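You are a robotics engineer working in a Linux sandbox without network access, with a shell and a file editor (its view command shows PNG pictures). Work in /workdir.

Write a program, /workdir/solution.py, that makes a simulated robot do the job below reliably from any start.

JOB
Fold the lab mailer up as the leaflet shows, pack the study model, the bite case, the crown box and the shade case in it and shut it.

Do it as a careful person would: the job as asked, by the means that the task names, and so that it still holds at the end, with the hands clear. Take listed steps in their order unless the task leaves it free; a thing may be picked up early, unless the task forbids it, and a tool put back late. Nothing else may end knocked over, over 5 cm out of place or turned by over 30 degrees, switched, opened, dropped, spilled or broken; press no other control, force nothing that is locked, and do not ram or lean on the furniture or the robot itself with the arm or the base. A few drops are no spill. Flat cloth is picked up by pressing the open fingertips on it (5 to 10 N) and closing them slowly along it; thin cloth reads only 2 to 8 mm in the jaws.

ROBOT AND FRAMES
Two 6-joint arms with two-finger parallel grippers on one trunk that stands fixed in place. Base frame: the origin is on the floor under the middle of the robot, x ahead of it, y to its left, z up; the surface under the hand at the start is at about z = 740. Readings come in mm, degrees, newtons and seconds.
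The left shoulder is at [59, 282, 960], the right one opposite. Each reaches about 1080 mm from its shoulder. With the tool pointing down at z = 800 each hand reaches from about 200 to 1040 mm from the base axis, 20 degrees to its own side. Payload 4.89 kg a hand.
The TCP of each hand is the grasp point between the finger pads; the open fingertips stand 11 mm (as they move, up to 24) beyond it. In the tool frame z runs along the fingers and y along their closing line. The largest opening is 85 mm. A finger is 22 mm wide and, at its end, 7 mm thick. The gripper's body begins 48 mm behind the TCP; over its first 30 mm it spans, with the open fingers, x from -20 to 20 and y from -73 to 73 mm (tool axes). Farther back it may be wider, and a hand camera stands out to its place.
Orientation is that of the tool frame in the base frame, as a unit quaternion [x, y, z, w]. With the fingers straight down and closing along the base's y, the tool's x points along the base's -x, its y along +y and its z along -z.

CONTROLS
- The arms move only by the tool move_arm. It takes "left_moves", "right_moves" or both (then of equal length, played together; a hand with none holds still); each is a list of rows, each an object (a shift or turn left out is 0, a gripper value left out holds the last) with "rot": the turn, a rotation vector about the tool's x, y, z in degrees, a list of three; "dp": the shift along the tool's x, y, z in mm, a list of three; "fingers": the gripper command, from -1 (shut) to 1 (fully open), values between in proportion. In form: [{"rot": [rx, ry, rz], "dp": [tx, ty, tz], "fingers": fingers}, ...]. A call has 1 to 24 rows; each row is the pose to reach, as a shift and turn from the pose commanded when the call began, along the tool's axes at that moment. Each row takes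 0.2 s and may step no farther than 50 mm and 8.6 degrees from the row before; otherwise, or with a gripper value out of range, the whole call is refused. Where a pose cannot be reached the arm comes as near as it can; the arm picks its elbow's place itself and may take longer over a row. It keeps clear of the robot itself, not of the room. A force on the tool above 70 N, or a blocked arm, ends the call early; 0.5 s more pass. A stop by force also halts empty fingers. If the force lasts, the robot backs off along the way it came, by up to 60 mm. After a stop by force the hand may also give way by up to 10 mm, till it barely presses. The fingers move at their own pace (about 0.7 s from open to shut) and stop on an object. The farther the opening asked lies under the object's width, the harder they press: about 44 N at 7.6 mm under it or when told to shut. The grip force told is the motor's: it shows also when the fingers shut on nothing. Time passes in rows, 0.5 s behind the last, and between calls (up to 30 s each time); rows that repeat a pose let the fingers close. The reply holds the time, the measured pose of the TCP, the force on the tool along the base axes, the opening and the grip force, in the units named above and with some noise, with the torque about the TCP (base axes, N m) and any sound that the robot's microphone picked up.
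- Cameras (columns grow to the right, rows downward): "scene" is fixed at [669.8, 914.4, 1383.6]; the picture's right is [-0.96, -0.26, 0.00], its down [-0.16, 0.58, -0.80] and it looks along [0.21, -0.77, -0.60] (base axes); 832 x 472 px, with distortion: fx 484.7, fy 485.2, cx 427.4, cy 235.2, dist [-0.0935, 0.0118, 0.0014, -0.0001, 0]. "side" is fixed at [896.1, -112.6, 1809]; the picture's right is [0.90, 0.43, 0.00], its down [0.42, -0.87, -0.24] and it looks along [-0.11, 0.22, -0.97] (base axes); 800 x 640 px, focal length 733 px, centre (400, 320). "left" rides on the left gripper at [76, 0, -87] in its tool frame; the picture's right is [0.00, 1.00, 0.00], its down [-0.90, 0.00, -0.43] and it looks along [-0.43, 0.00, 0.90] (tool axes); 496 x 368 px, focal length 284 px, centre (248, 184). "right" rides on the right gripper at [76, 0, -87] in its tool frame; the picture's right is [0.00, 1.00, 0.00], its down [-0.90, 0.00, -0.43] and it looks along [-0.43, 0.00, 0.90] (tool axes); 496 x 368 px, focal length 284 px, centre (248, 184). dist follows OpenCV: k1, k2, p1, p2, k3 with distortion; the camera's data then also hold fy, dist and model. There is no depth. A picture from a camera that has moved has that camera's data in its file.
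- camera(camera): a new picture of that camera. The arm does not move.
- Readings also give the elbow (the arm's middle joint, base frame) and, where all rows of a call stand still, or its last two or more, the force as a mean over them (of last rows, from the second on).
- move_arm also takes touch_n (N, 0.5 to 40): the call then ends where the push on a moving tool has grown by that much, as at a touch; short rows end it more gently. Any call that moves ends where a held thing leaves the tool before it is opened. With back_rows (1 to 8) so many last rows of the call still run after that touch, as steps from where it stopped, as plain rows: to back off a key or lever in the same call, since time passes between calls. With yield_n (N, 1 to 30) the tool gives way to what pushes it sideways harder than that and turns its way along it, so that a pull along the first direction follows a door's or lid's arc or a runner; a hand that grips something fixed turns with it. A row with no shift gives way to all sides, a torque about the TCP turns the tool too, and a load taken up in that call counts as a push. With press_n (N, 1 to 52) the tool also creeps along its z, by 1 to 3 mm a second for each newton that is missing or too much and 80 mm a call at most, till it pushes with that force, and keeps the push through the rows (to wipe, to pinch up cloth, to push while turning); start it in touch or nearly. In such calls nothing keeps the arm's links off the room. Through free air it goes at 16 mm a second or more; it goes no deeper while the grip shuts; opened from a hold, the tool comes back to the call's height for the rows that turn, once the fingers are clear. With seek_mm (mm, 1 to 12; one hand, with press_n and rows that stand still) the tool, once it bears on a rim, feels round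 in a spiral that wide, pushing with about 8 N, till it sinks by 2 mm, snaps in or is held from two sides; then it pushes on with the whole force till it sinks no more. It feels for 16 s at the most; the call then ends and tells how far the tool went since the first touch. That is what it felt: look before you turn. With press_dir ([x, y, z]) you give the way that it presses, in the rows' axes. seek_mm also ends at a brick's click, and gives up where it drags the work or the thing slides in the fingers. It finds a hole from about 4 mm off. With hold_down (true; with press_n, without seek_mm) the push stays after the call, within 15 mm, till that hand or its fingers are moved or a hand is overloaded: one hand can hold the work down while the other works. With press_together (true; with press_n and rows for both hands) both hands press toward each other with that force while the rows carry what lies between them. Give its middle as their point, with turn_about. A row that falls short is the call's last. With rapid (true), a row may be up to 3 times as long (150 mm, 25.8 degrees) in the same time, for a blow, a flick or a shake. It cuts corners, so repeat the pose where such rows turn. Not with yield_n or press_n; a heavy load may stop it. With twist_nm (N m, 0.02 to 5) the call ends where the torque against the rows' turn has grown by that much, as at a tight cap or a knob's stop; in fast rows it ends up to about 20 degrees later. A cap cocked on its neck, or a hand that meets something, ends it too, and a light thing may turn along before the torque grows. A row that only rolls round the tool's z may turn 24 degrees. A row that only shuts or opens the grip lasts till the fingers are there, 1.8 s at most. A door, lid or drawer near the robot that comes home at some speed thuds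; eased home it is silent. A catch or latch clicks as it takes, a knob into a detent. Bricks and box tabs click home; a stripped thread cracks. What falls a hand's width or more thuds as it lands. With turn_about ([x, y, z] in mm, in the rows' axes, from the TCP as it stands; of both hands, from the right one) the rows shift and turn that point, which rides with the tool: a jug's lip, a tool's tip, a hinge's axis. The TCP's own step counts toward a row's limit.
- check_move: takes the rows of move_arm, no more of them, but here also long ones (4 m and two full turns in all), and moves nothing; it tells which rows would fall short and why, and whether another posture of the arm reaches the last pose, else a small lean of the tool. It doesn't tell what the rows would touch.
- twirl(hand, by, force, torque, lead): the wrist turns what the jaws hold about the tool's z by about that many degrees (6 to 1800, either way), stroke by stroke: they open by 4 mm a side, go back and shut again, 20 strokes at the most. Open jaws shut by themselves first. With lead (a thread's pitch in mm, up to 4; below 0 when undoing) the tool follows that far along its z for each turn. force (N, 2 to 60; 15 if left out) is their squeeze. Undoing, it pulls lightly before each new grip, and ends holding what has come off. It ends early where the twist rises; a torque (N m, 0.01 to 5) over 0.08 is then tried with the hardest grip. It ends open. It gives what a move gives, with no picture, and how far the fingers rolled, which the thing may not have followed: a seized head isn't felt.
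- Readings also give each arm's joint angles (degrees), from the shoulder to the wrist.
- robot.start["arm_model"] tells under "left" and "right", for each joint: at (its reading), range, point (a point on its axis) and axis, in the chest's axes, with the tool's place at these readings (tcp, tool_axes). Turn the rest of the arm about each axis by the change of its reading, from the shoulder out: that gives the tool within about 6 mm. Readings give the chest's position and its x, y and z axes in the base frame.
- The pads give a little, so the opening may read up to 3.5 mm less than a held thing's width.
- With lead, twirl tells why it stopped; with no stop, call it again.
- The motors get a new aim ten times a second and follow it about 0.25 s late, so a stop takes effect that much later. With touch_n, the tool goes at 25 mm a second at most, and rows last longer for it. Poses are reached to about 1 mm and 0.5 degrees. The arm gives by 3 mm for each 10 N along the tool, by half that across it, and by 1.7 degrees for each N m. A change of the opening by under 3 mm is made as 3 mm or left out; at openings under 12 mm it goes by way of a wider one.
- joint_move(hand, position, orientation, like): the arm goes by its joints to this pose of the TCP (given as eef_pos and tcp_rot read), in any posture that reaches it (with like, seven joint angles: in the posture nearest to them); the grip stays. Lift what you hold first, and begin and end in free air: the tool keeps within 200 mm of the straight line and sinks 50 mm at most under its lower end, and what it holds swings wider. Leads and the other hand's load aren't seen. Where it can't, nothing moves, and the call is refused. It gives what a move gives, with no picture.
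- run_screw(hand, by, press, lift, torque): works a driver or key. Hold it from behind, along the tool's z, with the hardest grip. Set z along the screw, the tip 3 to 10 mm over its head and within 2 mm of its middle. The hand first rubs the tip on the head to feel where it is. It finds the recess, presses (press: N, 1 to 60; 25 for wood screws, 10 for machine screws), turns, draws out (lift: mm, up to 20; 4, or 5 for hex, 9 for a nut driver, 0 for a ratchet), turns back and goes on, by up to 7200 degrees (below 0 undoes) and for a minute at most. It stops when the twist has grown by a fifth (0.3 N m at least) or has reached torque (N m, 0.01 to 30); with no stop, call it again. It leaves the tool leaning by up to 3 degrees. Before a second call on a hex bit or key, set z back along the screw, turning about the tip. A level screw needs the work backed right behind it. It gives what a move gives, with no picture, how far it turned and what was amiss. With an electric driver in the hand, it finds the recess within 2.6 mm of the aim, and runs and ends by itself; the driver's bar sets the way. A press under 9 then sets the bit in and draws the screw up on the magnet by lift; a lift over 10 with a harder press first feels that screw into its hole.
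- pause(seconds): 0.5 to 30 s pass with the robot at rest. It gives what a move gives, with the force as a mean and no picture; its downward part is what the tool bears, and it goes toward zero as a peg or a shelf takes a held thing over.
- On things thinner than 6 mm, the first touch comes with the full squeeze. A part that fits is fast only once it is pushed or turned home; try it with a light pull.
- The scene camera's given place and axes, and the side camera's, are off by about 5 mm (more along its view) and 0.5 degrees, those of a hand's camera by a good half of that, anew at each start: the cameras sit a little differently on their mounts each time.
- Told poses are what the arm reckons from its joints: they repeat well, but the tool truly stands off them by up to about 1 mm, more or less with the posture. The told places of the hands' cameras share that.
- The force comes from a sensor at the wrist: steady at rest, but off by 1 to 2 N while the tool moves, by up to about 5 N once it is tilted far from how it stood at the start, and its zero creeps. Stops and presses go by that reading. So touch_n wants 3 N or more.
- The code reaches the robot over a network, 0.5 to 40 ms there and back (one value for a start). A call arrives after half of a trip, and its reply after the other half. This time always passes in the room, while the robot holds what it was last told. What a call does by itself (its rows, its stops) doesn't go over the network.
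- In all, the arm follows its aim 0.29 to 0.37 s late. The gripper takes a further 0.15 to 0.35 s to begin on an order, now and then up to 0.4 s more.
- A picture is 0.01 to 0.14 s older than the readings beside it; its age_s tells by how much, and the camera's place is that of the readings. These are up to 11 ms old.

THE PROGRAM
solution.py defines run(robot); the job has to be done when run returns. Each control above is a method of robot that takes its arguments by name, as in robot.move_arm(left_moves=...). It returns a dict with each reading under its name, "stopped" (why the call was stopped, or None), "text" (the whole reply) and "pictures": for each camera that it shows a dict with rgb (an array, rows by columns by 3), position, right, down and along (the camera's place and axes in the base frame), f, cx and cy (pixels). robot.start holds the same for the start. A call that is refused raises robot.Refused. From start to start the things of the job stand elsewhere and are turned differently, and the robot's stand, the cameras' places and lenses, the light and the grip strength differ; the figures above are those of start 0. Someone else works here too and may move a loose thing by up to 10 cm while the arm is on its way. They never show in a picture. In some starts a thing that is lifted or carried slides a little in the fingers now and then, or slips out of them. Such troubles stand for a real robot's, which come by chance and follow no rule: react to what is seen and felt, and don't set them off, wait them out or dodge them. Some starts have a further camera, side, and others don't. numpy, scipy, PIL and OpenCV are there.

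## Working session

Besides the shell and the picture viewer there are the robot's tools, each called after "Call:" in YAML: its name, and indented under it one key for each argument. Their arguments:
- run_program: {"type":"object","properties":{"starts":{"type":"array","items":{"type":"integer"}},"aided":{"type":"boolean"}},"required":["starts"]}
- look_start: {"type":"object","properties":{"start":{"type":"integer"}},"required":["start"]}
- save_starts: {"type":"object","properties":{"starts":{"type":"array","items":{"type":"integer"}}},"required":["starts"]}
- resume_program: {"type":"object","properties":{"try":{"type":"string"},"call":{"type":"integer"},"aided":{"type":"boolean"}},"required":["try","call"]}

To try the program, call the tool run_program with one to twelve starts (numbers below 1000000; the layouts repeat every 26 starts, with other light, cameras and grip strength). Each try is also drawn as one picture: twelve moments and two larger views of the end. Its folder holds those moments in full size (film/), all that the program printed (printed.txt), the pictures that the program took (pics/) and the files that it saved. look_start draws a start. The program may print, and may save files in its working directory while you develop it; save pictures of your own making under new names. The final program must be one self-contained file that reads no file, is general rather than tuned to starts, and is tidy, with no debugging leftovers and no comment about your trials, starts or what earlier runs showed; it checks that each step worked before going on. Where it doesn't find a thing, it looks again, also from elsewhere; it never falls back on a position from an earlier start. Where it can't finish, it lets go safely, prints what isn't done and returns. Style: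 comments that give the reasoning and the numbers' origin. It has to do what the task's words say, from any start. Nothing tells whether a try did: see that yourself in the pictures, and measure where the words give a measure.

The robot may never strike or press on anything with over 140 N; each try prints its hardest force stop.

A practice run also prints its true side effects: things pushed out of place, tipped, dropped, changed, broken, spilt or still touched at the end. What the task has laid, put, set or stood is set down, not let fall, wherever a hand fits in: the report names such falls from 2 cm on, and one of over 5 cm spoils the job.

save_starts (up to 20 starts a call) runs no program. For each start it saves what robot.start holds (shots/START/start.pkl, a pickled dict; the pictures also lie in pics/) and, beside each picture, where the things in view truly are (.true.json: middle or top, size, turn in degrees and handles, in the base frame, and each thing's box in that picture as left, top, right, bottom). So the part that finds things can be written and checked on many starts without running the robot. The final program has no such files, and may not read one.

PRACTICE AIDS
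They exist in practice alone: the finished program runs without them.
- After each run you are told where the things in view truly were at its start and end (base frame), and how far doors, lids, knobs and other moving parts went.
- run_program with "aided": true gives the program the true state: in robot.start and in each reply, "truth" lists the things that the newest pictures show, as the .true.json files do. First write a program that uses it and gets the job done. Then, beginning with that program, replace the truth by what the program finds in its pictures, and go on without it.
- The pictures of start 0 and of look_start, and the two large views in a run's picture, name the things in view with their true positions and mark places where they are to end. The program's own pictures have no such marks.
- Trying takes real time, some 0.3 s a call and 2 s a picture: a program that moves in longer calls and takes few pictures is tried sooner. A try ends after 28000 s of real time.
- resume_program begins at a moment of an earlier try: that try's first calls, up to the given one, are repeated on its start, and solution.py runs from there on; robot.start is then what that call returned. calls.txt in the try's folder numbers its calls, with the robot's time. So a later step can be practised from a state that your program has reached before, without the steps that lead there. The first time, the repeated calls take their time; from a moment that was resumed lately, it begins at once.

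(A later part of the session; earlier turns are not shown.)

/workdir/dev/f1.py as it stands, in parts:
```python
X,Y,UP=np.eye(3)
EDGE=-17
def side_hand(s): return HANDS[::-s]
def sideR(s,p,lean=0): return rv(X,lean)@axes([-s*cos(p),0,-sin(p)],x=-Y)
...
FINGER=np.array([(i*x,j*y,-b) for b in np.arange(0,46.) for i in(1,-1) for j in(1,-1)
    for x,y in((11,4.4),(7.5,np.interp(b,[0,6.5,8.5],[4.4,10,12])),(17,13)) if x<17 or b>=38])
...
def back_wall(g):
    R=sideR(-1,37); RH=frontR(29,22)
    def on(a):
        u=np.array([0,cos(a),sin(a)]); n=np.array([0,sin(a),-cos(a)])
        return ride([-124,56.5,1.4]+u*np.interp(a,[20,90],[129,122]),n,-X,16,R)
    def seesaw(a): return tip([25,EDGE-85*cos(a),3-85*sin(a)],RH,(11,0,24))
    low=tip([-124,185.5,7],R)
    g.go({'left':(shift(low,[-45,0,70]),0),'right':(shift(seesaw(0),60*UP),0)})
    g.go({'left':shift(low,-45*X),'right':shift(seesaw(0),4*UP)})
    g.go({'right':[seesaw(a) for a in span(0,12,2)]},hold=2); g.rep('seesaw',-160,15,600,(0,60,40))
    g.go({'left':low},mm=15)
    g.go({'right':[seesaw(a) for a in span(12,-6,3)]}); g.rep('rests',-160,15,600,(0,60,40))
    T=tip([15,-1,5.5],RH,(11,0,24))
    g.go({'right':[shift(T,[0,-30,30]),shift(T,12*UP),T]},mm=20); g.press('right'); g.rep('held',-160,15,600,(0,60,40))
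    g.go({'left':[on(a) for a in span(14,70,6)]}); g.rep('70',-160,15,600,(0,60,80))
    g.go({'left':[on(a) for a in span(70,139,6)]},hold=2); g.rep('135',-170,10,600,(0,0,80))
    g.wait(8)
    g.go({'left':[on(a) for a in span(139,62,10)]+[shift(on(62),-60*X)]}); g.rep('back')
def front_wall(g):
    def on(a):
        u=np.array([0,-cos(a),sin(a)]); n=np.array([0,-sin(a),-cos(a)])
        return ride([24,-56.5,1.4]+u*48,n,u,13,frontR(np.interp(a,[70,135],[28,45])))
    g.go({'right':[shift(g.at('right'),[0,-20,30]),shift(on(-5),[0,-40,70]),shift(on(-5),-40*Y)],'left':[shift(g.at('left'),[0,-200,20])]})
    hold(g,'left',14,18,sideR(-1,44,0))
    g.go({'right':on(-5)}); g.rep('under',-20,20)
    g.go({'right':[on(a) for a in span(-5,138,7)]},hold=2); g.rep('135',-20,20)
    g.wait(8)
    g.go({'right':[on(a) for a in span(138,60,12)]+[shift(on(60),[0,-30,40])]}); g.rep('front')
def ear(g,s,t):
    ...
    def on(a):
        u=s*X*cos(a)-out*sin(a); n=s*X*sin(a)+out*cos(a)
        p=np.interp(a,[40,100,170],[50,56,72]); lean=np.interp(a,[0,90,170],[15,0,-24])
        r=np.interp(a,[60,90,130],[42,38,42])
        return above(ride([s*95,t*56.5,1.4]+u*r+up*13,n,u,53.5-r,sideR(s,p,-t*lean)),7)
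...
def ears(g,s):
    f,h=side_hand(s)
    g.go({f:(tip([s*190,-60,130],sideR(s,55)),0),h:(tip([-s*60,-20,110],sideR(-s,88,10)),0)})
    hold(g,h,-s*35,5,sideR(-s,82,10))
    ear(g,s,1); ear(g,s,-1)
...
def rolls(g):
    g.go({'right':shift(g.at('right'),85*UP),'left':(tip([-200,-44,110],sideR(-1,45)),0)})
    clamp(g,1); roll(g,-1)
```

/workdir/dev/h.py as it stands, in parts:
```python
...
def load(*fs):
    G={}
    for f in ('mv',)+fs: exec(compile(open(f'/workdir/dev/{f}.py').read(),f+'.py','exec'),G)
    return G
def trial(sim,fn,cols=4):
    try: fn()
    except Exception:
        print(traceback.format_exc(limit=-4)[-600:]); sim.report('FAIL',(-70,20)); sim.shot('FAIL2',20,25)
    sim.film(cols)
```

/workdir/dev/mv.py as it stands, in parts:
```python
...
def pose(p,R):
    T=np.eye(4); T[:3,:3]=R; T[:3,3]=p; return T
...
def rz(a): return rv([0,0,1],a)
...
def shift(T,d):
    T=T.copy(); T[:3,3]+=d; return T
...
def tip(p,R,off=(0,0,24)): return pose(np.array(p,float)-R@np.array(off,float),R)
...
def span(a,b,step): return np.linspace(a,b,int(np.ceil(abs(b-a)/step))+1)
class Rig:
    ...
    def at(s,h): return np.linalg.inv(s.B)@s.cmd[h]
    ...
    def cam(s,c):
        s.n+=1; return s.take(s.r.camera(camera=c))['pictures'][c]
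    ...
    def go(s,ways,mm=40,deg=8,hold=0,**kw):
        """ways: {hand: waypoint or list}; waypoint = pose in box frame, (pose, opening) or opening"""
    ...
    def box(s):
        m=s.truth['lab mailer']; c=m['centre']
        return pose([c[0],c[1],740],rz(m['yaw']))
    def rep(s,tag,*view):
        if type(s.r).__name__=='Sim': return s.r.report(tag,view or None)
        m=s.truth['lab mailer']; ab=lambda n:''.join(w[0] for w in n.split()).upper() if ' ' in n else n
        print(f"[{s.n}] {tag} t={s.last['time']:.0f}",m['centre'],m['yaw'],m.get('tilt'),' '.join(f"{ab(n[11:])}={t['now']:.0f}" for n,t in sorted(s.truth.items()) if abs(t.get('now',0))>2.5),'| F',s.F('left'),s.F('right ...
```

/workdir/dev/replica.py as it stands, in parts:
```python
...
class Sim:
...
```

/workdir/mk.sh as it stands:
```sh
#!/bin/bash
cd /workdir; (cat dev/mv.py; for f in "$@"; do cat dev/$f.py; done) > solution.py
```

```bash
cd /workdir && cat dev/replica.py && cat dev/h.py && cat dev/t1.py
```

```text
"""Own rough model of the card and the two hands, with the robot's interface."""
import sys; sys.path.insert(0,'/workdir/dev')
from kin import *
import mujoco, json
from collections import defaultdict
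TH=1.4
def rect(x0,x1,y0,y1): return [(x0,y0),(x1,y0),(x1,y1),(x0,y1)]
def panels():
    P={'base':(None,(0,0),None,rect(-98.3,98.3,-56.5,56.5),0),
       'front wall':('base',(0,-56.5),(-1,0),rect(-95,95,-117.4,-56.5),190),
       'back wall':('base',(0,56.5),(1,0),rect(-95,95,56.5,117.4),190),
       'lid':('back wall',(0,117.4),(1,0),rect(-87,87,117.4,227),174),
       'tuck flap':('lid',(0,227),(1,0),[(-82.5,227),(82.5,227),(82.5,262),(79,274),(71,281),(60,283),(-60,283),(-71,281),(-79,274),(-82.5,262)],165)}
    ear=[(95,58.5),(144,58.5),(148.5,62.5),(148.5,99.5),(122.5,114),(95,116)]
    wing=[(87,120),(100,122),(110,128),(120,139),(130,152),(139.5,168),(139.5,204),(87,222)]
    for n,s in(('left',-1),('right',1)):
        m=lambda p,t=1:[(s*x,t*y) for x,y in p]
        P[n+' front ear']=('front wall',(95*s,0),(0,-s),m(ear,-1),57)
        P[n+' back ear']=('back wall',(95*s,0),(0,-s),m(ear),57)
        P[n+' lid wing']=('lid',(87*s,0),(0,-s),m(wing),102)
        P[n+' outer wall']=('base',(98.3*s,0),(0,-s),m(rect(98.3,159.3,-56.5,56.5)),113)
        P[n+' wall top']=(n+' outer wall',(159.3*s,0),(0,-s),m(rect(159.3,166.1,-52.5,52.5)),105)
        P[n+' inner wall']=(n+' wall top',(166.1*s,0),(0,-s),m([(166.1,-52.5),(225.3,-49.5),(225.3,49.5),(166.1,52.5)]),105)
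    return P
PAN=panels()
def prism(yz,xr): return [(x,y,z) for y,z in yz for x in xr]
def bar(a,b,r,xr):
    return prism([(p[0]+r*np.cos(t),p[1]+r*np.sin(t)) for p in(a,b) for t in np.arange(8)*np.pi/4],xr)
def build(B,edge,items):
    meshes=[]
    def geom(name,v,o=(0,0,0),extra=''):
        v=(np.array(v,float)-o)/1000; k=len(meshes)
        meshes.append(f'<mesh name="m{k}" vertex="{" ".join("%.6f"%x for x in v.ravel())}"/>')
        return f'<geom name="{name}" type="mesh" mesh="m{k}" {extra}/>'
    f=lambda v:' '.join('%.6f'%(x/1000) for x in v)
    def body(n):
        par,piv,ax,poly,L=PAN[n]; o=np.array([*piv,0.])
        s=geom(n,[(x,y,z) for x,y in poly for z in(-TH,TH)],o,'density="165" friction="0.45" priority="1"')
        s+=''.join(body(c) for c in PAN if PAN[c][0]==n)
        if par is None:
            q=Rot.from_matrix(B[:3,:3]).as_quat()
            return f'<body name="{n}" pos="{f(B[:3,3]+[0,0,TH])}" quat="{q[3]} {q[0]} {q[1]} {q[2]}"><joint type="free" armature="1e-5"/>{s}</body>'
        return f'<body name="{n}" pos="{f(o-[*PAN[par][1],0])}"><joint name="{n}" axis="{ax[0]} {ax[1]} 0" stiffness="1" damping="{L*3e-5}" armature="3e-5" range="-170 178"/>{s}</body>'
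    hands='';eq='';act=''
    for i,h in enumerate(('left','right')):
        ct=f'contype="{2<<i}" conaffinity="{1+(4>>i)}" mass="0.02"'
        s=geom(h+' palm',prism([(18,-48),(-18,-48),(40,-80),(-40,-80),(38,-92),(-38,-92)],(-20,20)),extra=ct)
        s+=f'<geom name="{h} wrist" type="cylinder" size="0.038 0.09" pos="0 0 -0.18" {ct}/><geom name="{h} housing" type="box" size="0.011 0.019 0.02" pos="-0.045 0 -0.094" {ct}/>'
        s+=f'<geom name="{h} camera" type="box" size="0.014 0.014 0.014" pos="0.081 0 -0.097" euler="0 -25 0" {ct}/><geom name="{h} stalk" type="capsule" size="0.005" fromto="0.035 0 -0.12 0.07 0 -0.103" {ct}/>'
        for sg in(1,-1):
            m=lambda v:[(x,sg*y,z) for x,y,z in v]; n=f'{h} {"+-"[sg<0]}'
            o1=np.array([0,sg*13.2,-77.5]); o2=np.array([0,sg*7.4,-20.3]); o3=np.array([0,sg*30.6,-83.5]); o4=np.array([0,sg*55.5,-63.8])
            J=lambda k:f'<joint name="{n}{k}" axis="{-sg} 0 0" armature="0.002" damping="0.1" {"range=%s0 90%s solreflimit=%s0.003 1%s solimplimit=%s0.99 0.999 0.001%s"%(("\x22",)*6) if k=="a" else ""}/>'
            s+=f'<body pos="{f(o1)}" gravcomp="1">{J("a")}'+geom(n+'link',m(bar((13.2,-77.5),(7.4,-20.3),6,(-17,17))),o1,ct)+f'<body pos="{f(o2-o1)}" gravcomp="1">{J("b")}'
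            s+=geom(n+'pad',m(prism([(0,24),(4.4,24),(5,-13),(0,-13)],(-11,11))),o2,ct)+geom(n+'backing',m(prism([(4,23.5),(10,17.5),(12,15.5),(12.5,-17),(4,-17)],(-7.5,7.5))),o2,ct)
            s+=geom(n+'knuckle',m(bar((7.4,-20.3),(25,-26),6,(-10,10))),o2,ct)+'</body></body>'
            s+=f'<body pos="{f(o3)}" gravcomp="1">{J("c")}'+geom(n+'driver',m(bar((30.6,-83.5),(55.5,-63.8),6,(-8,8))),o3,ct)+f'<body pos="{f(o4-o3)}" gravcomp="1">{J("d")}'+geom(n+'coupler',m(bar((55.5,-63.8),(25,-26),6,(-11,11))),o4,ct)+'</body></body>'
            for k,c in(('a',1),('b',-1),('c',1),('d',0)):
                if n+k!=h+' +a': eq+=f'<joint joint1="{n}{k}" joint2="{h} +a" polycoef="0 {c} 0 0 0" solref="0.003 1" solimp="0.99 0.999 0.001"/>'
        hands+=f'<body name="{h} aim" mocap="true"/><body name="{h}" gravcomp="1"><joint name="{h}" type="free"/><inertial pos="0 0 0" mass="1" diaginertia="0.01 0.01 0.01"/>{s}</body>'
        eq+=f'<weld body1="{h} aim" body2="{h}" solref="-2000 -130" solimp="0.5 0.5 0.001" torquescale="1.5"/>'
        act+=f'<position name="{h}" joint="{h} +a" kp="90" kv="1.5" forcerange="-5 5"/>'
    its=''
    for n,(c,sz,yaw) in items.items():
        its+=f'<body name="{n}" pos="{f(c)}" euler="0 0 {yaw}"><freejoint/><geom name="{n}" type="box" size="{f(np.array(sz)/2)}" mass="0.03"/></body>'
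    b=body('base')
    return f'''<mujoco><option timestep="0.001" integrator="implicitfast" cone="elliptic" impratio="20"/><default><geom solref="0.003 1" solimp="0.95 0.99 0.001"/></default>
<worldbody><geom name="table" type="box" size="0.4 0.7 0.015" pos="{edge/1000+0.4} 0.25 0.725"/><geom name="TRAY ZONE" type="box" size="0.2 0.15 0.017" pos="{edge/1000+0.23} {-0.14 if not items else -5} 0.757"/>{b}{its}{hands}</worldbody><asset>{"".join(meshes)}</asset><equality>{eq}</equality><actuator>{act}</actuator></mujoco>'''
def wq(w):  # link angle for an opening
    a0=np.arctan2(-5.8,57.2); return np.arcsin((w/2-5.8)/57.5)-a0
def segdist(a,b,c,d):
    t=np.linspace(0,1,9)[:,None]; P=a+(b-a)*t; u=d-c
    s=np.clip((P-c)@u/max(u@u,1e-9),0,1)[:,None]; return np.linalg.norm(P-c-s*u,axis=1).min()
def capsules(h,q):
    T,a,p=ARM[h].fk(q); z=T[:3,2]; o=T[:3,3]
    j6=o-242*z; j5=p[4]; j4=p[3]; el=p[2]; n=unit(j4-j5); e5=unit(j5-j6)
    return {'hand':(o-60*z,o-200*z,45),'cam':(T[:3,:3]@[81,0,-97]+o,T[:3,:3]@[40,0,-118]+o,20),'w3':(o-200*z,j6-20*z,45),'w2':(j6,j5+15*e5,45),'w1':(j5,j4+20*n,45),'fore':(j4,el,48),'upper':(el-130*n,p[1],85)}
class Refused(Exception): pass
class Sim:
    Refused=Refused
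    def __init__(s,B,edge=590,items={},fat=0.96,start=S):
        s.m=m=mujoco.MjModel.from_xml_string(build(B,edge,items)); s.d=d=mujoco.MjData(m); s.items=items; s.edge=edge
        s.H=[n for n in PAN if n!='base']; s.j=np.array([m.joint(n).id for n in s.H]); s.qa=m.jnt_qposadr[s.j]
        s.My=np.array([PAN[n][4]*1.05e-3 for n in s.H]); s.mx=np.zeros(len(s.H)); s.rho=np.zeros(len(s.H)); s.latched=set()
        s.cmd={};s.w={};s.wc={};s.q={};s.log=defaultdict(float); s.frames=[]; s.warn={}; s.n=0
        s.gh=np.array([{'left':0,'right':1}.get(m.body(m.body_rootid[b]).name,-1) for b in m.geom_bodyid]); s.gn=[m.geom(i).name for i in range(m.ngeom)]
        for h in('left','right'):
            s.q[h]=ARM[h].at.copy(); s.place(h,pose(start[h+'_eef_pos'],Rot.from_quat(start[h+'_tcp_rot']).as_matrix()),85)
        s.crease(); mujoco.mj_forward(m,d); s.start=s.reply(); s.start['arm_model']=S['arm_model']
    def place(s,h,T,w,q=None):
        s.cmd[h]=T; s.w[h]=s.wc[h]=w; s.aim(h,T); a=s.m.joint(h).qposadr[0]; i=int(h=='right')
        s.d.qpos[a:a+3]=s.d.mocap_pos[i]; s.d.qpos[a+3:a+7]=s.d.mocap_quat[i]
        for sg in'+-':
            for k,c in(('a',1),('b',-1),('c',1)): s.d.joint(f'{h} {sg}{k}').qpos=c*wq(w)
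        s.d.ctrl[i]=wq(w); s.q[h]=ARM[h].ik(T,s.q[h] if q is None else q)[0]
    def preset(s,**ang):
        for n,(now,mx) in ang.items():
            for i,k in enumerate(s.H):
                if n.replace('_',' ') in k and (n!='lid' or k=='lid'): s.d.qpos[s.qa[i]]=s.m.qpos_spring[s.qa[i]]=np.radians(now); s.mx[i]=mx
        s.crease(); s.wait(0.5); s.start=dict(s.start,**s.reply())
    def aim(s,h,T):
        i=int(h=='right'); s.d.mocap_pos[i]=T[:3,3]/1000; mujoco.mju_mat2Quat(s.d.mocap_quat[i],T[:3,:3].ravel().copy())
    def crease(s):
        th=s.d.qpos[s.qa]; s.mx=np.maximum(s.mx,np.degrees(np.abs(th)))
        D=np.radians(np.clip(4.7+0.44*s.mx,12,74)*(1-s.rho))
        s.rho+=(0.135-s.rho)*.01/3.5*(np.abs(th-s.m.qpos_spring[s.qa])>.8*D)
        s.m.qpos_spring[s.qa]=np.clip(s.m.qpos_spring[s.qa],th-D,th+D); s.m.jnt_stiffness[s.j]=s.My*np.interp(s.mx,[25,55],[1.5,1])/D
        for n in('left','right'):
            k=[s.H.index(n+x) for x in(' outer wall',' wall top',' inner wall')]
            if n not in s.latched and th[k].sum()>4.4:
                p=s.local(n+' inner wall',(225.3*(1 if n=='right' else -1),0,0))
                if abs(p[0])>89.5 and p[2]<4.5: s.latched.add(n); print('   (latched',n,p,')')
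            if n in s.latched: s.m.qpos_spring[s.qa[k]]=np.pi/2; s.m.jnt_stiffness[s.j[k]]=8
    def frame(s,n): b=s.d.body(n); return pose(b.xpos*1000,b.xmat.reshape(3,3))
    def local(s,n,p): return (np.linalg.inv(s.frame('base'))@s.frame(n)@np.r_[np.array(p)-[*PAN[n][1],0],1])[:3]
    def forces(s):
        F=np.zeros((2,3)); f=np.zeros(6)
        for i in range(s.d.ncon):
            c=s.d.contact[i]; a,b=s.gh[c.geom1],s.gh[c.geom2]
            if a<0 and b<0: continue
            mujoco.mj_contactForce(s.m,s.d,i,f); w=c.frame.reshape(3,3).T@f[:3]
            if a>=0: F[a]-=w
            if b>=0: F[b]+=w
            g=(c.geom1,c.geom2) if a>=0 else (c.geom2,c.geom1); k=s.gn[g[0]]+' > '+s.gn[g[1]]; s.log[k]=max(s.log[k],f[0])
        return {'left':F[0],'right':F[1]}
    def tick(s):
        for i,h in enumerate(s.cmd):
            s.w[h]+=np.clip(s.wc[h]-s.w[h],-1.2,1.2); s.d.ctrl[i]=wq(s.w[h]-(8 if s.w[h]<.1 else 0))
        mujoco.mj_step(s.m,s.d,10); s.crease()
    def wait(s,t):
        for _ in range(int(t*100)): s.tick()
    def note(s,k,v,lim):
        if v<lim: s.warn[k]=min(s.warn.get(k,1e9),v)
    def reach(s,h,T):
        q,g=ARM[h].ik(T,s.q[h],20); s.q[h]=q
        if g[0]>1 or g[1]>.5: s.note(h+' UNREACHABLE',-max(g),0)
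        r=ARM[h].rng
        for i in range(6): s.note(f'{h} joint{i+1} margin',min(q[i]-r[i,0],r[i,1]-q[i]),12 if i==2 else 5)
        s.note(h+' wrist singular',min(abs(q[4]),180-abs(q[4])),12)
    def clear(s):
        C={h:capsules(h,s.q[h]) for h in s.q}
        for k,(a,b,r) in C['left'].items():
            for l,(c,d,t) in C['right'].items(): s.note(f'L {k}/R {l}',segdist(a,b,c,d)-r-t,12)
        for h in C:
            for k,(a,b,r) in C[h].items():
                if k!='hand': s.note(f'{h} {k}/table',min(np.hypot(max(0,p[2]-740),max(0,s.edge-p[0])) for p in(a,b))-r,12)
            for k in('hand','cam'): s.note(f'{h} {k}/own forearm',segdist(*C[h][k][:2],*C[h]['fore'][:2])-C[h][k][2]-48,8)
    def move_arm(s,left_moves=None,right_moves=None,touch_n=None,press_n=None,press_dir=None,hold_down=False,**kw):
        mv={h:r for h,r in(('left',left_moves),('right',right_moves)) if r}; s.n+=1
        c0={h:s.cmd[h].copy() for h in mv}; n=len(next(iter(mv.values()))); assert n<=24; F0=s.forces(); stop=None
        off={h:np.zeros(3) for h in mv}; prev=dict(c0)
        for i in range(n+(30 if press_n else 0)):
            tg={}
            for h,rows in mv.items():
                r=rows[min(i,n-1)]; tg[h]=c0[h]@pose(r.get('dp',[0,0,0]),Rot.from_rotvec(r.get('rot',[0,0,0]),degrees=True).as_matrix())
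                g=gap(tg[h],prev[h])
                if g[0]>50 or g[1]>8.6: raise Refused(str(g))
                if 'fingers' in r: s.wc[h]=(r['fingers']+1)*42.5
                s.reach(h,tg[h])
            s.clear()
            k=20 if not touch_n else max(20,int(max(gap(tg[h],prev[h])[0] for h in mv)*4))
            dr={h:Rot.from_matrix(prev[h][:3,:3].T@tg[h][:3,:3]).as_rotvec() for h in mv}
            for j in range(k):
                t=(j+1)/k
                for h in mv:
                    s.cmd[h]=pose(prev[h][:3,3]*(1-t)+tg[h][:3,3]*t+off[h],prev[h][:3,:3]@cv2.Rodrigues(dr[h]*t)[0]); s.aim(h,s.cmd[h])
                s.tick()
                if j%4==3 or touch_n or press_n:
                    F=s.forces()
                    if press_n:
                        for h in mv:
                            u=c0[h][:3,:3]@unit(press_dir or [0,0,1]); off[h]+=u*np.clip(2*(press_n+F[h]@u),-16,16)*.01
                    if touch_n and any(np.linalg.norm(F[h]-F0[h])>touch_n for h in mv): stop='the force on the tool changed by as much as was asked'; break
                    if any(np.linalg.norm(F[h])>70 for h in F): stop='the force on the tool passed its limit'; break
            prev=tg
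            if stop or (press_n and i>=n-1 and all(abs(press_n+F[h]@(c0[h][:3,:3]@unit(press_dir or [0,0,1])))<1 for h in mv)): break
        while any(abs(s.w[h]-s.wc[h])>.1 for h in s.w): s.tick()
        s.wait(0.3); return s.reply(stop)
    def pause(s,seconds): s.wait(seconds); return s.reply()
    def camera(s,camera): s.n+=1; r=s.reply(); r['pictures']={camera:None}; return r
    def reply(s,stop=None):
        r={'stopped':stop,'text':'','time':s.d.time,'pictures':{},'chest position':S['chest position'],'chest axes':S['chest axes']}; F=s.forces()
        for h in s.cmd:
            T=s.frame(h); r[h+'_eef_pos']=T[:3,3].tolist(); r[h+'_tcp_rot']=Rot.from_matrix(T[:3,:3]).as_quat().tolist(); r[h+'_force']=F[h].tolist(); r[h+'_moment']=[0,0,0]
            r[h+'_grip_width']=round(2*(57.5*np.sin(s.d.joint(h+' +a').qpos[0]+np.arctan2(-5.8,57.2))+5.8),1); r[h+'_grasp_force']=round(abs(s.d.actuator_force[int(h=='right')])/.114,1)
            r[h+'_joint angles']=np.insert(s.q[h],2,0).tolist()
        T=s.frame('base')
        r['truth']=[{'name':'lab mailer','centre':T[:3,3].round(1).tolist(),'yaw':round(np.degrees(np.arctan2(T[1,0],T[0,0])),1),'tilt':round(np.degrees(np.arccos(min(1,T[2,2]))),1)}]+[{'name':'lab mailer '+n,'now':round(float(np.degrees(s.d.qpos[a])),1)} for n,a in zip(s.H,s.qa)]
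        for n,(c,sz,y) in s.items.items():
            T=s.frame(n); r['truth'].append({'name':n,'centre':T[:3,3].tolist(),'size':sz,'yaw':np.degrees(np.arctan2(T[1,0],T[0,0]))})
        return r
    def report(s,tag,view=None):
        T=s.frame('base'); ab=lambda n:''.join(w[0] for w in n.split()).upper() if ' ' in n else n
        print(f'== {tag} t={s.d.time:.0f}',T[:3,3],'yaw %.1f'%np.degrees(np.arctan2(T[1,0],T[0,0])),' '.join(f'{ab(n)}={np.degrees(s.d.qpos[a]):.0f}/{x:.0f}' for n,a,x in zip(s.H,s.qa,s.mx) if x>3))
        L=defaultdict(float)
        for k,v in s.log.items(): k=k.replace('+','').replace('-','').replace('left','L').replace('right','R'); L[k]=max(L[k],v)
        if L: print('     touch:',', '.join(f'{k} {v:.0f}' for k,v in L.items() if v>.15))
        if s.warn: print('     WARN:',', '.join(f'{k} {v:.0f}' for k,v in s.warn.items()))
        s.log.clear(); s.warn={}
        if view is not None: s.shot(tag,*view)
    def shot(s,tag,az=-60,el=25,dist=520,at=(0,20,60),W=400,H=320):
        Bx=s.frame('base'); yaw=np.degrees(np.arctan2(Bx[1,0],Bx[0,0])); c=Bx[:3,3]+rz(yaw)@at
        u=rz(yaw+az)@[np.cos(np.radians(el)),0,np.sin(np.radians(el))]; eye=c+dist*u
        R=axes(-u,y=[0,0,-1]); X,Y=np.meshgrid(np.arange(W)-W/2,np.arange(H)-H/2)
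        V=np.stack([X,Y,0*X+1.25*W],-1).reshape(-1,3); V=(V/np.linalg.norm(V,axis=1)[:,None])@R.T
        gid=np.zeros(W*H,np.int32); D=np.zeros(W*H); N=np.zeros(W*H*3)
        N=N.reshape(-1,3); e=eye/1000
        for i in range(W*H): mujoco.mj_ray(s.m,s.d,e,V[i],None,1,-1,gid[i:i+1],N[i])
        col=np.array([(230,150,90) if g==0 else (90,120,240) if g==1 else (150,140,120) if n=='table' else (130,230,130) if 'ear' in n else (120,230,250) if 'wing' in n or 'tuck' in n else (240,170,240) if 'inner' in n or n in s.items else (245,245,245) for g,n in zip(s.gh,s.gn)]+[(60,60,60)])
        im=(col[gid]*(0.55+0.45*np.abs(N.reshape(-1,3)@unit([-.5,.3,.8])))[:,None]).reshape(H,W,3).astype('u1'); G=gid.reshape(H,W)
        im[(G!=np.roll(G,1,0))|(G!=np.roll(G,1,1))]//=2
        cv2.putText(im,tag,(4,14),0,.5,(255,255,255),1); s.frames.append(im)
    def film(s,cols=4,out='/workdir/v/sim.png'):
        f=list(s.frames)
        while len(f)%cols: f.append(f[0]*0)
        if f: cv2.imwrite(out,np.vstack([np.hstack(f[i:i+cols]) for i in range(0,len(f),cols)]))
if __name__=='__main__':
    import time
    s=Sim(pose([664,16,740],rz(-90)),575); g=Rig(s); t=time.time()
    R=axes([0,0,-1],x=[-1,0,0])
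    g.go(left=tip([664,100,760],R),right=tip([664,-50,760],R),fing={'left':-1}); g.play({'left':[g.cmd['left']]*3},press_n=20); g.say('','left','right')
    print(s.d.time,time.time()-t); s.report('t',(-60,25)); s.shot('b',0,10); s.film(2); print(time.time()-t)
import sys,traceback; sys.path.insert(0,'/workdir/dev')
import replica
def load(*fs):
    G={}
    for f in ('mv',)+fs: exec(compile(open(f'/workdir/dev/{f}.py').read(),f+'.py','exec'),G)
    return G
def trial(sim,fn,cols=4):
    try: fn()
    except Exception:
        print(traceback.format_exc(limit=-4)[-600:]); sim.report('FAIL',(-70,20)); sim.shot('FAIL2',20,25)
    sim.film(cols)
from h import *
globals().update(load('f1'))
B=pose([607,260,740],rz(-90))
sim=replica.Sim(B,590)
g=Rig(sim); g.B=B
def f():
    back_wall(g); front_wall(g); sim.frames=[]; ears(g,1); ears(g,-1); rolls(g)
trial(sim,f)
```

```bash
cd /workdir && time python dev/t1.py 2>&1 | cut -c1-260; ls; ls runs | tail -20; nproc
```

```text
== seesaw t=6 [606.4 260.  744.8] yaw -90.0 
     touch: R pad > front wall 1
== rests t=9 [606.5 260.  744.4] yaw -90.0 
     touch: R pad > front wall 0, L backing > L lid wing 0
== held t=12 [606.7 259.9 742.8] yaw -90.0 FW=-8/8 BW=5/5 LLW=4/4
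     touch: L backing > L lid wing 1, R pad > base 23, R camera > front wall 4
== 70 t=14 [606.8 259.8 743. ] yaw -90.3 FW=-7/9 BW=58/58 lid=5/7 LLW=6/10
     touch: R pad > base 29, R camera > front wall 4, L backing > L lid wing 3
== 135 t=17 [606.5 259.8 743. ] yaw -90.2 FW=-7/9 BW=124/124 lid=8/8 LBE=-3/3 LLW=22/22 RBE=-3/3
     touch: R pad > base 25, R camera > front wall 3, L backing > L lid wing 1, L pad > L lid wing 4, R housing > lid 1
== back t=28 [606.2 259.7 742.2] yaw -89.7 FW=-11/11 BW=71/124 lid=-0/9 LBE=-0/3 LLW=9/22 RBE=-0/3
     touch: R pad > base 22, R camera > front wall 5, R housing > lid 0, L pad > L lid wing 4
== under t=36 [606.3 259.7 741.4] yaw -89.7 FW=-0/11 BW=70/124 lid=-0/9 LBE=-0/3 LLW=9/22 RBE=-0/3
     touch: R pad > base 16, R camera > front wall 5, L pad > base 17
== 135 t=41 [606.7 259.6 741.3] yaw -89.7 FW=133/133 BW=70/124 lid=-0/9 LFE=-8/8 LBE=-0/3 LLW=9/22 RFE=-8/8 RBE=-0/3
     touch: L pad > base 23, R pad > front wall 19, L backing > base 4
== front t=51 [607.9 259.6 741.4] yaw -89.5 FW=77/133 BW=70/124 lid=-0/9 LFE=-0/8 LBE=-0/3 LLW=9/22 RFE=-0/8 RBE=-0/3
     touch: L pad > base 18, R pad > front wall 11, L backing > base 0
== 90 t=62 [607.8 259.8 741.4] yaw -89.6 FW=77/133 BW=74/124 lid=-0/9 LFE=-0/8 LBE=-0/3 LLW=9/22 RFE=-0/8 RBE=90/90
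     touch: L pad > base 38, R pad > R back ear 3, R backing > R back ear 2
== 165 t=65 [608.3 260.  741.4] yaw -89.3 FW=77/133 BW=66/124 lid=-0/9 LFE=-0/8 LBE=-0/3 LLW=9/22 RFE=-0/8 RBE=161/161
     touch: L pad > base 39, R backing > R back ear 2, R pad > R back ear 2
== ear t=67 [608.5 260.1 741.4] yaw -89.1 FW=77/133 BW=70/124 lid=-0/9 LFE=-0/8 LBE=-0/3 LLW=9/22 RFE=-0/8 RBE=95/161
     touch: L pad > base 38, R pad > R back ear 2
== 90 t=71 [609.2 260.4 741.4] yaw -88.6 FW=82/133 BW=70/124 lid=-0/9 LFE=-0/8 LBE=-0/3 LLW=9/22 RFE=90/90 RBE=95/161
     touch: L pad > base 40, R pad > R front ear 3, R backing > R front ear 2
== 165 t=74 [609.2 260.5 741.4] yaw -88.6 FW=70/133 BW=70/124 lid=-0/9 LFE=-0/8 LBE=-0/3 LLW=9/22 RFE=163/163 RBE=95/161
     touch: L pad > base 39, R backing > R front ear 3, R pad > R front ear 3
== ear t=77 [609.3 260.6 741.4] yaw -88.5 FW=77/133 BW=70/124 lid=-0/9 LFE=-0/8 LBE=-0/3 LLW=9/22 RFE=97/163 RBE=95/161
     touch: L pad > base 38, R pad > R front ear 2
== 90 t=87 [609.4 260.4 741.4] yaw -88.7 FW=77/133 BW=74/124 lid=-0/9 LFE=-0/8 LBE=91/91 LLW=9/22 RFE=97/163 RBE=95/161
     touch: L pad > base 35, R pad > base 39, L pad > L back ear 3, L coupler > L lid wing 5, L backing > L back ear 2
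== 165 t=90 [610.1 260.1 741.4] yaw -89.2 FW=77/133 BW=66/124 lid=-0/9 LFE=-0/8 LBE=161/162 LLW=9/22 RFE=97/163 RBE=95/161
     touch: R pad > base 38, L backing > L back ear 2, L pad > L back ear 3
== ear t=92 [610.4 259.9 741.4] yaw -89.5 FW=77/133 BW=70/124 lid=-0/9 LFE=-0/8 LBE=95/162 LLW=9/22 RFE=97/163 RBE=95/161
     touch: R pad > base 39, L pad > L back ear 2, L backing > L back ear 0
== 90 t=96 [611.3 259.6 741.4] yaw -90.2 FW=83/133 BW=70/124 lid=-0/9 LFE=89/89 LBE=95/162 LLW=9/22 RFE=97/163 RBE=95/161
     touch: R pad > base 39, L pad > L front ear 3, L backing > L front ear 2
== 165 t=99 [611.4 259.4 741.3] yaw -90.3 FW=70/133 BW=70/124 lid=-0/9 LFE=164/164 LBE=95/162 LLW=9/22 RFE=97/163 RBE=95/161
     touch: R pad > base 37, L backing > L front ear 2, L pad > L front ear 3
== ear t=102 [611.5 259.3 741.4] yaw -90.4 FW=78/133 BW=71/124 lid=-0/9 LFE=98/164 LBE=95/162 LLW=9/22 RFE=97/163 RBE=95/161
     touch: R pad > base 40, L pad > L front ear 2
== ears pinched t=106 [611.9 259.3 741.5] yaw -90.7 FW=77/133 BW=70/124 lid=-0/9 LFE=98/164 LBE=95/162 LLW=9/22 RFE=91/163 RBE=95/161
     touch: R pad > base 35, R pad > R front ear 17
== ears down t=108 [612.5 258.5 745.9] yaw -91.9 FW=91/133 BW=64/124 lid=-0/9 LFE=98/164 LBE=95/162 LLW=9/22 RFE=92/163 RBE=100/161
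     touch: R pad > R front ear 18, R pad > R back ear 5, R link > R back ear 6
== under t=110 [614.4 255.8 745.7] yaw -93.7 FW=91/133 BW=66/124 lid=-0/9 LFE=98/164 LBE=95/162 LLW=9/22 RFE=94/163 RBE=102/161
     touch: R pad > R front ear 30, R link > R back ear 4, R pad > R back ear 1
== up t=113 [615.6 254.9 745. ] yaw -95.0 FW=91/133 BW=68/124 lid=-0/9 LFE=98/164 LBE=95/162 LLW=9/22 RFE=95/163 RBE=103/161
     touch: R pad > R front ear 24, R pad > R back ear 2
== opened t=116 [616.3 254.1 744.6] yaw -95.6 FW=91/133 BW=67/124 lid=-0/9 LFE=98/164 LBE=95/162 LLW=9/22 RFE=96/163 RBE=101/161
     touch: R pad > R front ear 21, R pad > R back ear 3
== 60 t=118 [617.8 253.2 743.9] yaw -96.5 FW=90/133 BW=68/124 lid=-0/9 LFE=98/164 LBE=95/162 LLW=9/22 RFE=96/163 RBE=99/161
     touch: R pad > R front ear 32, R pad > R back ear 4
== vertical t=120 [620.5 251.  743.7] yaw -98.3 FW=90/133 BW=70/124 lid=-0/9 LFE=98/164 LBE=95/162 LLW=9/22 RFE=98/163 RBE=101/161
     touch: R pad > R front ear 30, R pad > R back ear 4
== down t=123 [618.5 252.6 742.9] yaw -96.9 FW=89/133 BW=70/124 lid=-0/9 LFE=98/164 LBE=95/162 LLW=9/22 RFE=97/163 RBE=99/161
     touch: R pad > R front ear 31, R pad > R back ear 2
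== 16 t=126 [616.7 254.2 742.5] yaw -95.5 FW=88/133 BW=70/124 lid=-0/9 LFE=94/164 LBE=95/162 LLW=9/22 RFE=95/163 RBE=97/161
     touch: R pad > R front ear 32, R pad > R back ear 2, L pad > L front ear 0
== shut t=127 [612.4 257.4 742.4] yaw -92.8 FW=88/133 BW=70/124 lid=-0/9 LFE=89/164 LBE=95/162 LLW=9/22 RFE=93/163 RBE=96/161
     touch: R pad > R front ear 28, R pad > R back ear 2, L pad > L front ear 1
dev
geo0.py
mk.sh
mont.py
pics
runs
shots
solution.py
start0
v
003_start3
004_start23
005_start23
006_start23
007_start23
008_start23
009_start23
010_start23
011_start23
012_start23
013_start23
014_start23
015_start23
016_start23
017_start23
2
real	0m29.166s
user	0m30.794s
sys	0m0.126s
```

View /workdir/start0/pics/000_scene.png

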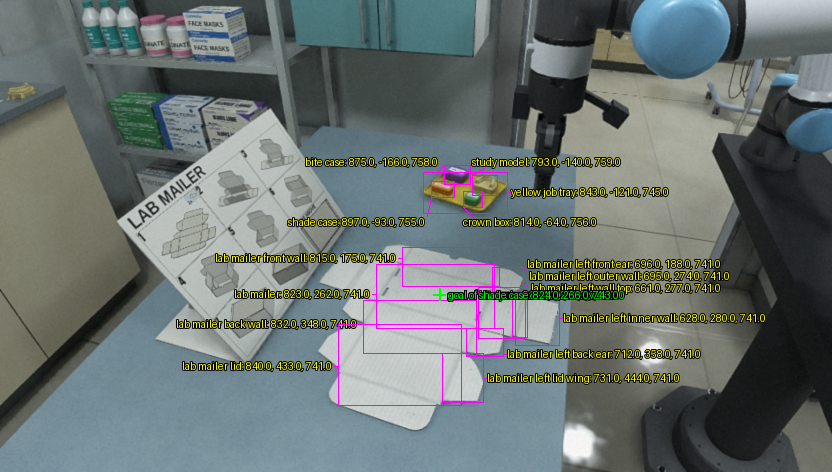

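```bash
cd /workdir && python - <<'E'
s=open('dev/f1.py').read()
s=s.replace("""    T=tip([15,-1,5.5],RH,(11,0,24))
""","""    RH=RH@rz(ROLL); T=tip([15,-1,5.5-(FINGER@RH.T)[:,2].min()],RH)
""")
s=s.replace("EDGE=-17\n","EDGE=-17; ROLL=30\n")
s=s.replace("span(-5,138,7)","span(-5,134,7)").replace("span(138,60,12)","span(134,60,12)")
s=s.replace("p=np.interp(a,[40,100,170],[50,56,72])","p=np.interp(a,[40,100,170],[47,56,72])")
open('dev/f1.py','w').write(s)
E
cat > dev/t1.py <<'E'
from h import *
G=load('f1'); globals().update(G)
B=pose([607,260,740],rz(-90))
for r in (30,-30):
    G['ROLL']=r
    sim=replica.Sim(B,590)
    g=Rig(sim); g.B=B
    def f():
        back_wall(g)
    trial(sim,f)
E
python dev/t1.py 2>&1 | cut -c1-260
```

```text
== seesaw t=6 [606.4 260.  744.8] yaw -90.0 
     touch: R pad > front wall 1
== rests t=9 [606.5 260.  744.4] yaw -90.0 
     touch: R pad > front wall 0, L backing > L lid wing 0
== held t=12 [607.  260.  741.4] yaw -90.1 BW=9/9 lid=5/5 LLW=8/8
     touch: L backing > L lid wing 2, R pad > base 36
== 70 t=14 [606.9 259.9 741.4] yaw -90.2 BW=65/65 lid=5/7 LLW=6/10
     touch: R pad > base 46, L backing > L lid wing 3, L pad > L lid wing 1
== 135 t=17 [606.8 259.9 741.3] yaw -90.0 BW=128/128 lid=11/11 LBE=-5/5 LLW=16/16 RBE=-5/5
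     touch: R pad > base 36, L pad > L lid wing 4, L backing > L lid wing 0, R housing > lid 0
== back t=28 [606.2 260.  741.3] yaw -89.5 BW=72/128 lid=-0/11 LBE=-0/5 LLW=8/19 RBE=-0/5
     touch: R pad > base 36, L pad > L lid wing 4
== seesaw t=6 [606.4 260.  744.8] yaw -90.0 
     touch: R pad > front wall 1
== rests t=9 [606.5 260.  744.4] yaw -90.0 
     touch: R pad > front wall 0, L backing > L lid wing 0
== held t=12 [606.7 259.9 742.9] yaw -90.0 FW=-5/5 BW=4/4 LLW=4/4
     touch: L backing > L lid wing 2, R pad > base 33, R camera > front wall 2
== 70 t=14 [606.7 259.8 743.3] yaw -90.2 FW=-3/5 BW=57/57 lid=5/7 LLW=6/10
     touch: R pad > base 42, R camera > front wall 2, L backing > L lid wing 3
== 135 t=17 [606.4 259.9 743.4] yaw -90.1 FW=-2/5 BW=126/126 lid=9/9 LBE=-4/4 LLW=12/12 RBE=-4/4
     touch: R pad > base 36, R camera > front wall 2, L backing > L lid wing 2, L pad > L lid wing 4, R housing > lid 0
== back t=28 [606.1 259.9 742.1] yaw -89.7 FW=-8/8 BW=72/126 lid=-0/10 LBE=-0/5 LLW=1/12 RBE=-0/5
     touch: R pad > base 35, R camera > front wall 4, L pad > L lid wing 4
```

```bash
cd /workdir && cat > dev/x1.py <<'E'
def run(robot):
    g=Rig(robot); g.cam('side'); g.B=g.box()
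    def again(t): g.cam('side'); g.rep(t); g.B=g.box()
    back_wall(g); again('BW'); front_wall(g); again('FW'); ears(g,1); again('E1'); ears(g,-1); again('ears done')
    rolls(g); g.cam('left'); g.go({'left':30},hold=3); g.rep('open')
    g.go({'left':shift(g.at('left'),100*UP)}); g.cam('left'); g.cam('side'); g.rep('end')
E
./mk.sh f1 x1
```

```text
(no output)
```

Call:
resume_program:
  try: "016_start23"
  call: 9
  aided: true

```text
start 23: the program crashed; ended at 59 s after 15 calls; force stops 0; side effects: none; picture: runs/018_start23/film.png
truly, at the start (base frame, mm): lab mailer middle [737.0, 18.0, 741.0], turned -109.0 degrees; study model middle [789.0, -324.0, 759.0], turned -22.0 degrees; lab mailer inside top [741.0, 17.0, 743.0], turned -109.0 degrees; bite case middle [868.0, -357.0, 758.0], turned -22.0 degrees; crown box middle [816.0, -250.0, 756.0], turned -22.0 degrees; shade case middle [896.0, -287.0, 755.0], turned -22.0 degrees; lab mailer front wall middle [655.0, 46.0, 741.0], turned to 0.0 degrees (shut 90.0, open 0.0); lab mailer left front ear middle [695.0, 159.0, 741.0], turned to -0.0 degrees (shut 90.0, open 0.0); lab mailer right front ear middle [618.0, -68.0, 741.0], turned to -0.0 degrees (shut 90.0, open 0.0); lab mailer left outer wall middle [779.0, 140.0, 741.0], turned to -0.0 degrees (shut 90.0, open 0.0); lab mailer right inner wall middle [675.0, -168.0, 741.0], turned to 0.0 degrees (shut 90.0, open 0.0); lab mailer left wall top middle [789.0, 172.0, 741.0], turned to 0.0 degrees (shut 90.0, open 0.0); lab mailer left inner wall middle [800.0, 204.0, 741.0], turned to 0.0 degrees (shut 90.0, open 0.0); lab mailer right outer wall middle [696.0, -104.0, 741.0], turned to -0.0 degrees (shut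 90.0, open 0.0); lab mailer right wall top middle [685.0, -136.0, 741.0], turned to 0.0 degrees (shut 90.0, open 0.0); lab mailer back wall middle [820.0, -10.0, 741.0], turned to -0.0 degrees (shut 90.0, open 0.0)
truly, at the end (base frame, mm): lab mailer middle [589.0, 258.0, 742.0], turned -90.0 degrees; study model middle [789.0, -324.0, 759.0], turned -22.0 degrees; lab mailer inside top [593.0, 258.0, 743.0], turned -90.0 degrees; bite case middle [868.0, -357.0, 758.0], turned -22.0 degrees; crown box middle [816.0, -250.0, 756.0], turned -22.0 degrees; shade case middle [896.0, -287.0, 755.0], turned -22.0 degrees; lab mailer front wall middle [502.0, 258.0, 741.0], turned to -0.3 degrees (shut 90.0, open 0.0); lab mailer right front ear middle [502.0, 139.0, 741.0], turned to 0.0 degrees (shut 90.0, open 0.0); lab mailer left inner wall middle [590.0, 454.0, 742.0], turned to -0.0 degrees (shut 90.0, open 0.0); lab mailer left wall top middle [590.0, 421.0, 742.0], turned to 0.0 degrees (shut 90.0, open 0.0); lab mailer left front ear middle [504.0, 378.0, 741.0], turned to 0.0 degrees (shut 90.0, open 0.0); lab mailer left outer wall middle [590.0, 387.0, 742.0], turned to 0.0 degrees (shut 90.0, open 0.0); lab mailer right outer wall middle [588.0, 129.0, 742.0], turned to 0.0 degrees (shut 90.0, open 0.0); lab mailer right wall top middle [588.0, 95.0, 742.0], turned to 0.0 degrees (shut 90.0, open 0.0); lab mailer left back ear middle [675.0, 377.0, 742.0], turned to 0.0 degrees (shut 90.0, open 0.0); lab mailer right inner wall middle [587.0, 62.0, 742.0], turned to 0.0 degrees (shut 90.0, open 0.0)
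truly, parts that move: lab mailer front wall turns from 90 (shut) to 0 (open) degrees: 0 at the start, -0.3 to 0 on the way, -0.3 at the end; lab mailer left front ear turns from 90 (shut) to 0 (open) degrees: -0 at the start, -0 to -0 on the way, 0 at the end; lab mailer right front ear turns from 90 (shut) to 0 (open) degrees: -0 at the start, -0 to -0 on the way, 0 at the end; lab mailer left outer wall turns from 90 (shut) to 0 (open) degrees: -0 at the start, -0 to -0 on the way, 0 at the end; lab mailer right inner wall turns from 90 (shut) to 0 (open) degrees: 0 at the start, 0 to 0 on the way, 0 at the end; lab mailer left wall top turns from 90 (shut) to 0 (open) degrees: 0 at the start, 0 to 0 on the way, 0 at the end; lab mailer left inner wall turns from 90 (shut) to 0 (open) degrees: 0 at the start, 0 to 0 on the way, -0 at the end; lab mailer right outer wall turns from 90 (shut) to 0 (open) degrees: -0 at the start, -0 to -0 on the way, 0 at the end
[4] seesaw t=28 [588.0, 258.0, 745.0] -90.0 12  | F [-2.5  2.2  0.7] [-3.8 -2.7  2.1] 0.0 0.0
[6] rests t=31 [588.0, 258.0, 744.0] -90.0 9  | F [-2.8  1.8  0.4] [-3.5 -2.9  0.9] 0.0 0.0
[8] held t=35 [589.0, 258.0, 741.0] -90.0 0 BW=8 LLW=12 lid=3 | F [-3.8  1.1 -1.1] [ 2.2 -4.  31. ] 0.0 0.0
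[9] 70 t=38 [589.0, 258.0, 741.0] -90.0 0 LLW=18 lid=3 | F [-2.4  2.2  0.7] [ 0.3 -5.  35.3] 0.0 0.0
[10] 135 t=42 [589.0, 258.0, 741.0] -90.0 0 LLW=18 lid=3 | F [-2.6  1.7  0.3] [-0.  -4.5 34.5] 0.0 0.0
[12] back t=53 [589.0, 258.0, 741.0] -90.0 0 LLW=18 lid=3 | F [-2.2  1.8  0.4] [ 2.  -4.5 35.3] 0.0 0.0
[13] BW t=53 [589.0, 258.0, 741.0] -90.0 0 LLW=18 lid=3 | F [-2.2  1.8  0.4] [ 2.  -4.5 35.3] 0.0 0.0
  SHORT 15 ["right hand out of reach, approached as far as the arm can: row 10 (row 10: the arm would meet the robot's body; short by 5.0 mm and 1.0 degrees)"]
Traceback (most recent call last):
  File "solution.py", line 198, in run
    back_wall(g); again('BW'); front_wall(g); again('FW'); ears(g,1); again('E1'); ears(g,-1); again('ears done')
                               ~~~~~~~~~~^^^
  File "solution.py", line 141, in front_wall
    g.go({'right':[shift(g.at('right'),[0,-20,30]),shift(on(-5),[0,-40,70]),shift(on(-5),-40*Y)],'left':[shift(g.at('left'),[0,-200,20])]})
    ~~~~^^^^^^^^^^^^^^^^^^^^^^^^^^^^^^^^^^^^^^^^^^^^^^^^^^^^^^^^^^^^^^^^^^^^^^^^^^^^^^^^^^^^^^^^^^^^^^^^^^^^^^^^^^^^^^^^^^^^^^^^^^^^^^^^^^^
  File "solution.py", line 89, in go
    return s.play(paths,**kw)
           ~~~~~~^^^^^^^^^^^^
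  File "solution.py", line 71, in play
    if short: raise SystemError('short')
              ^^^^^^^^^^^^^^^^^^^^^^^^^^
SystemError: short
```

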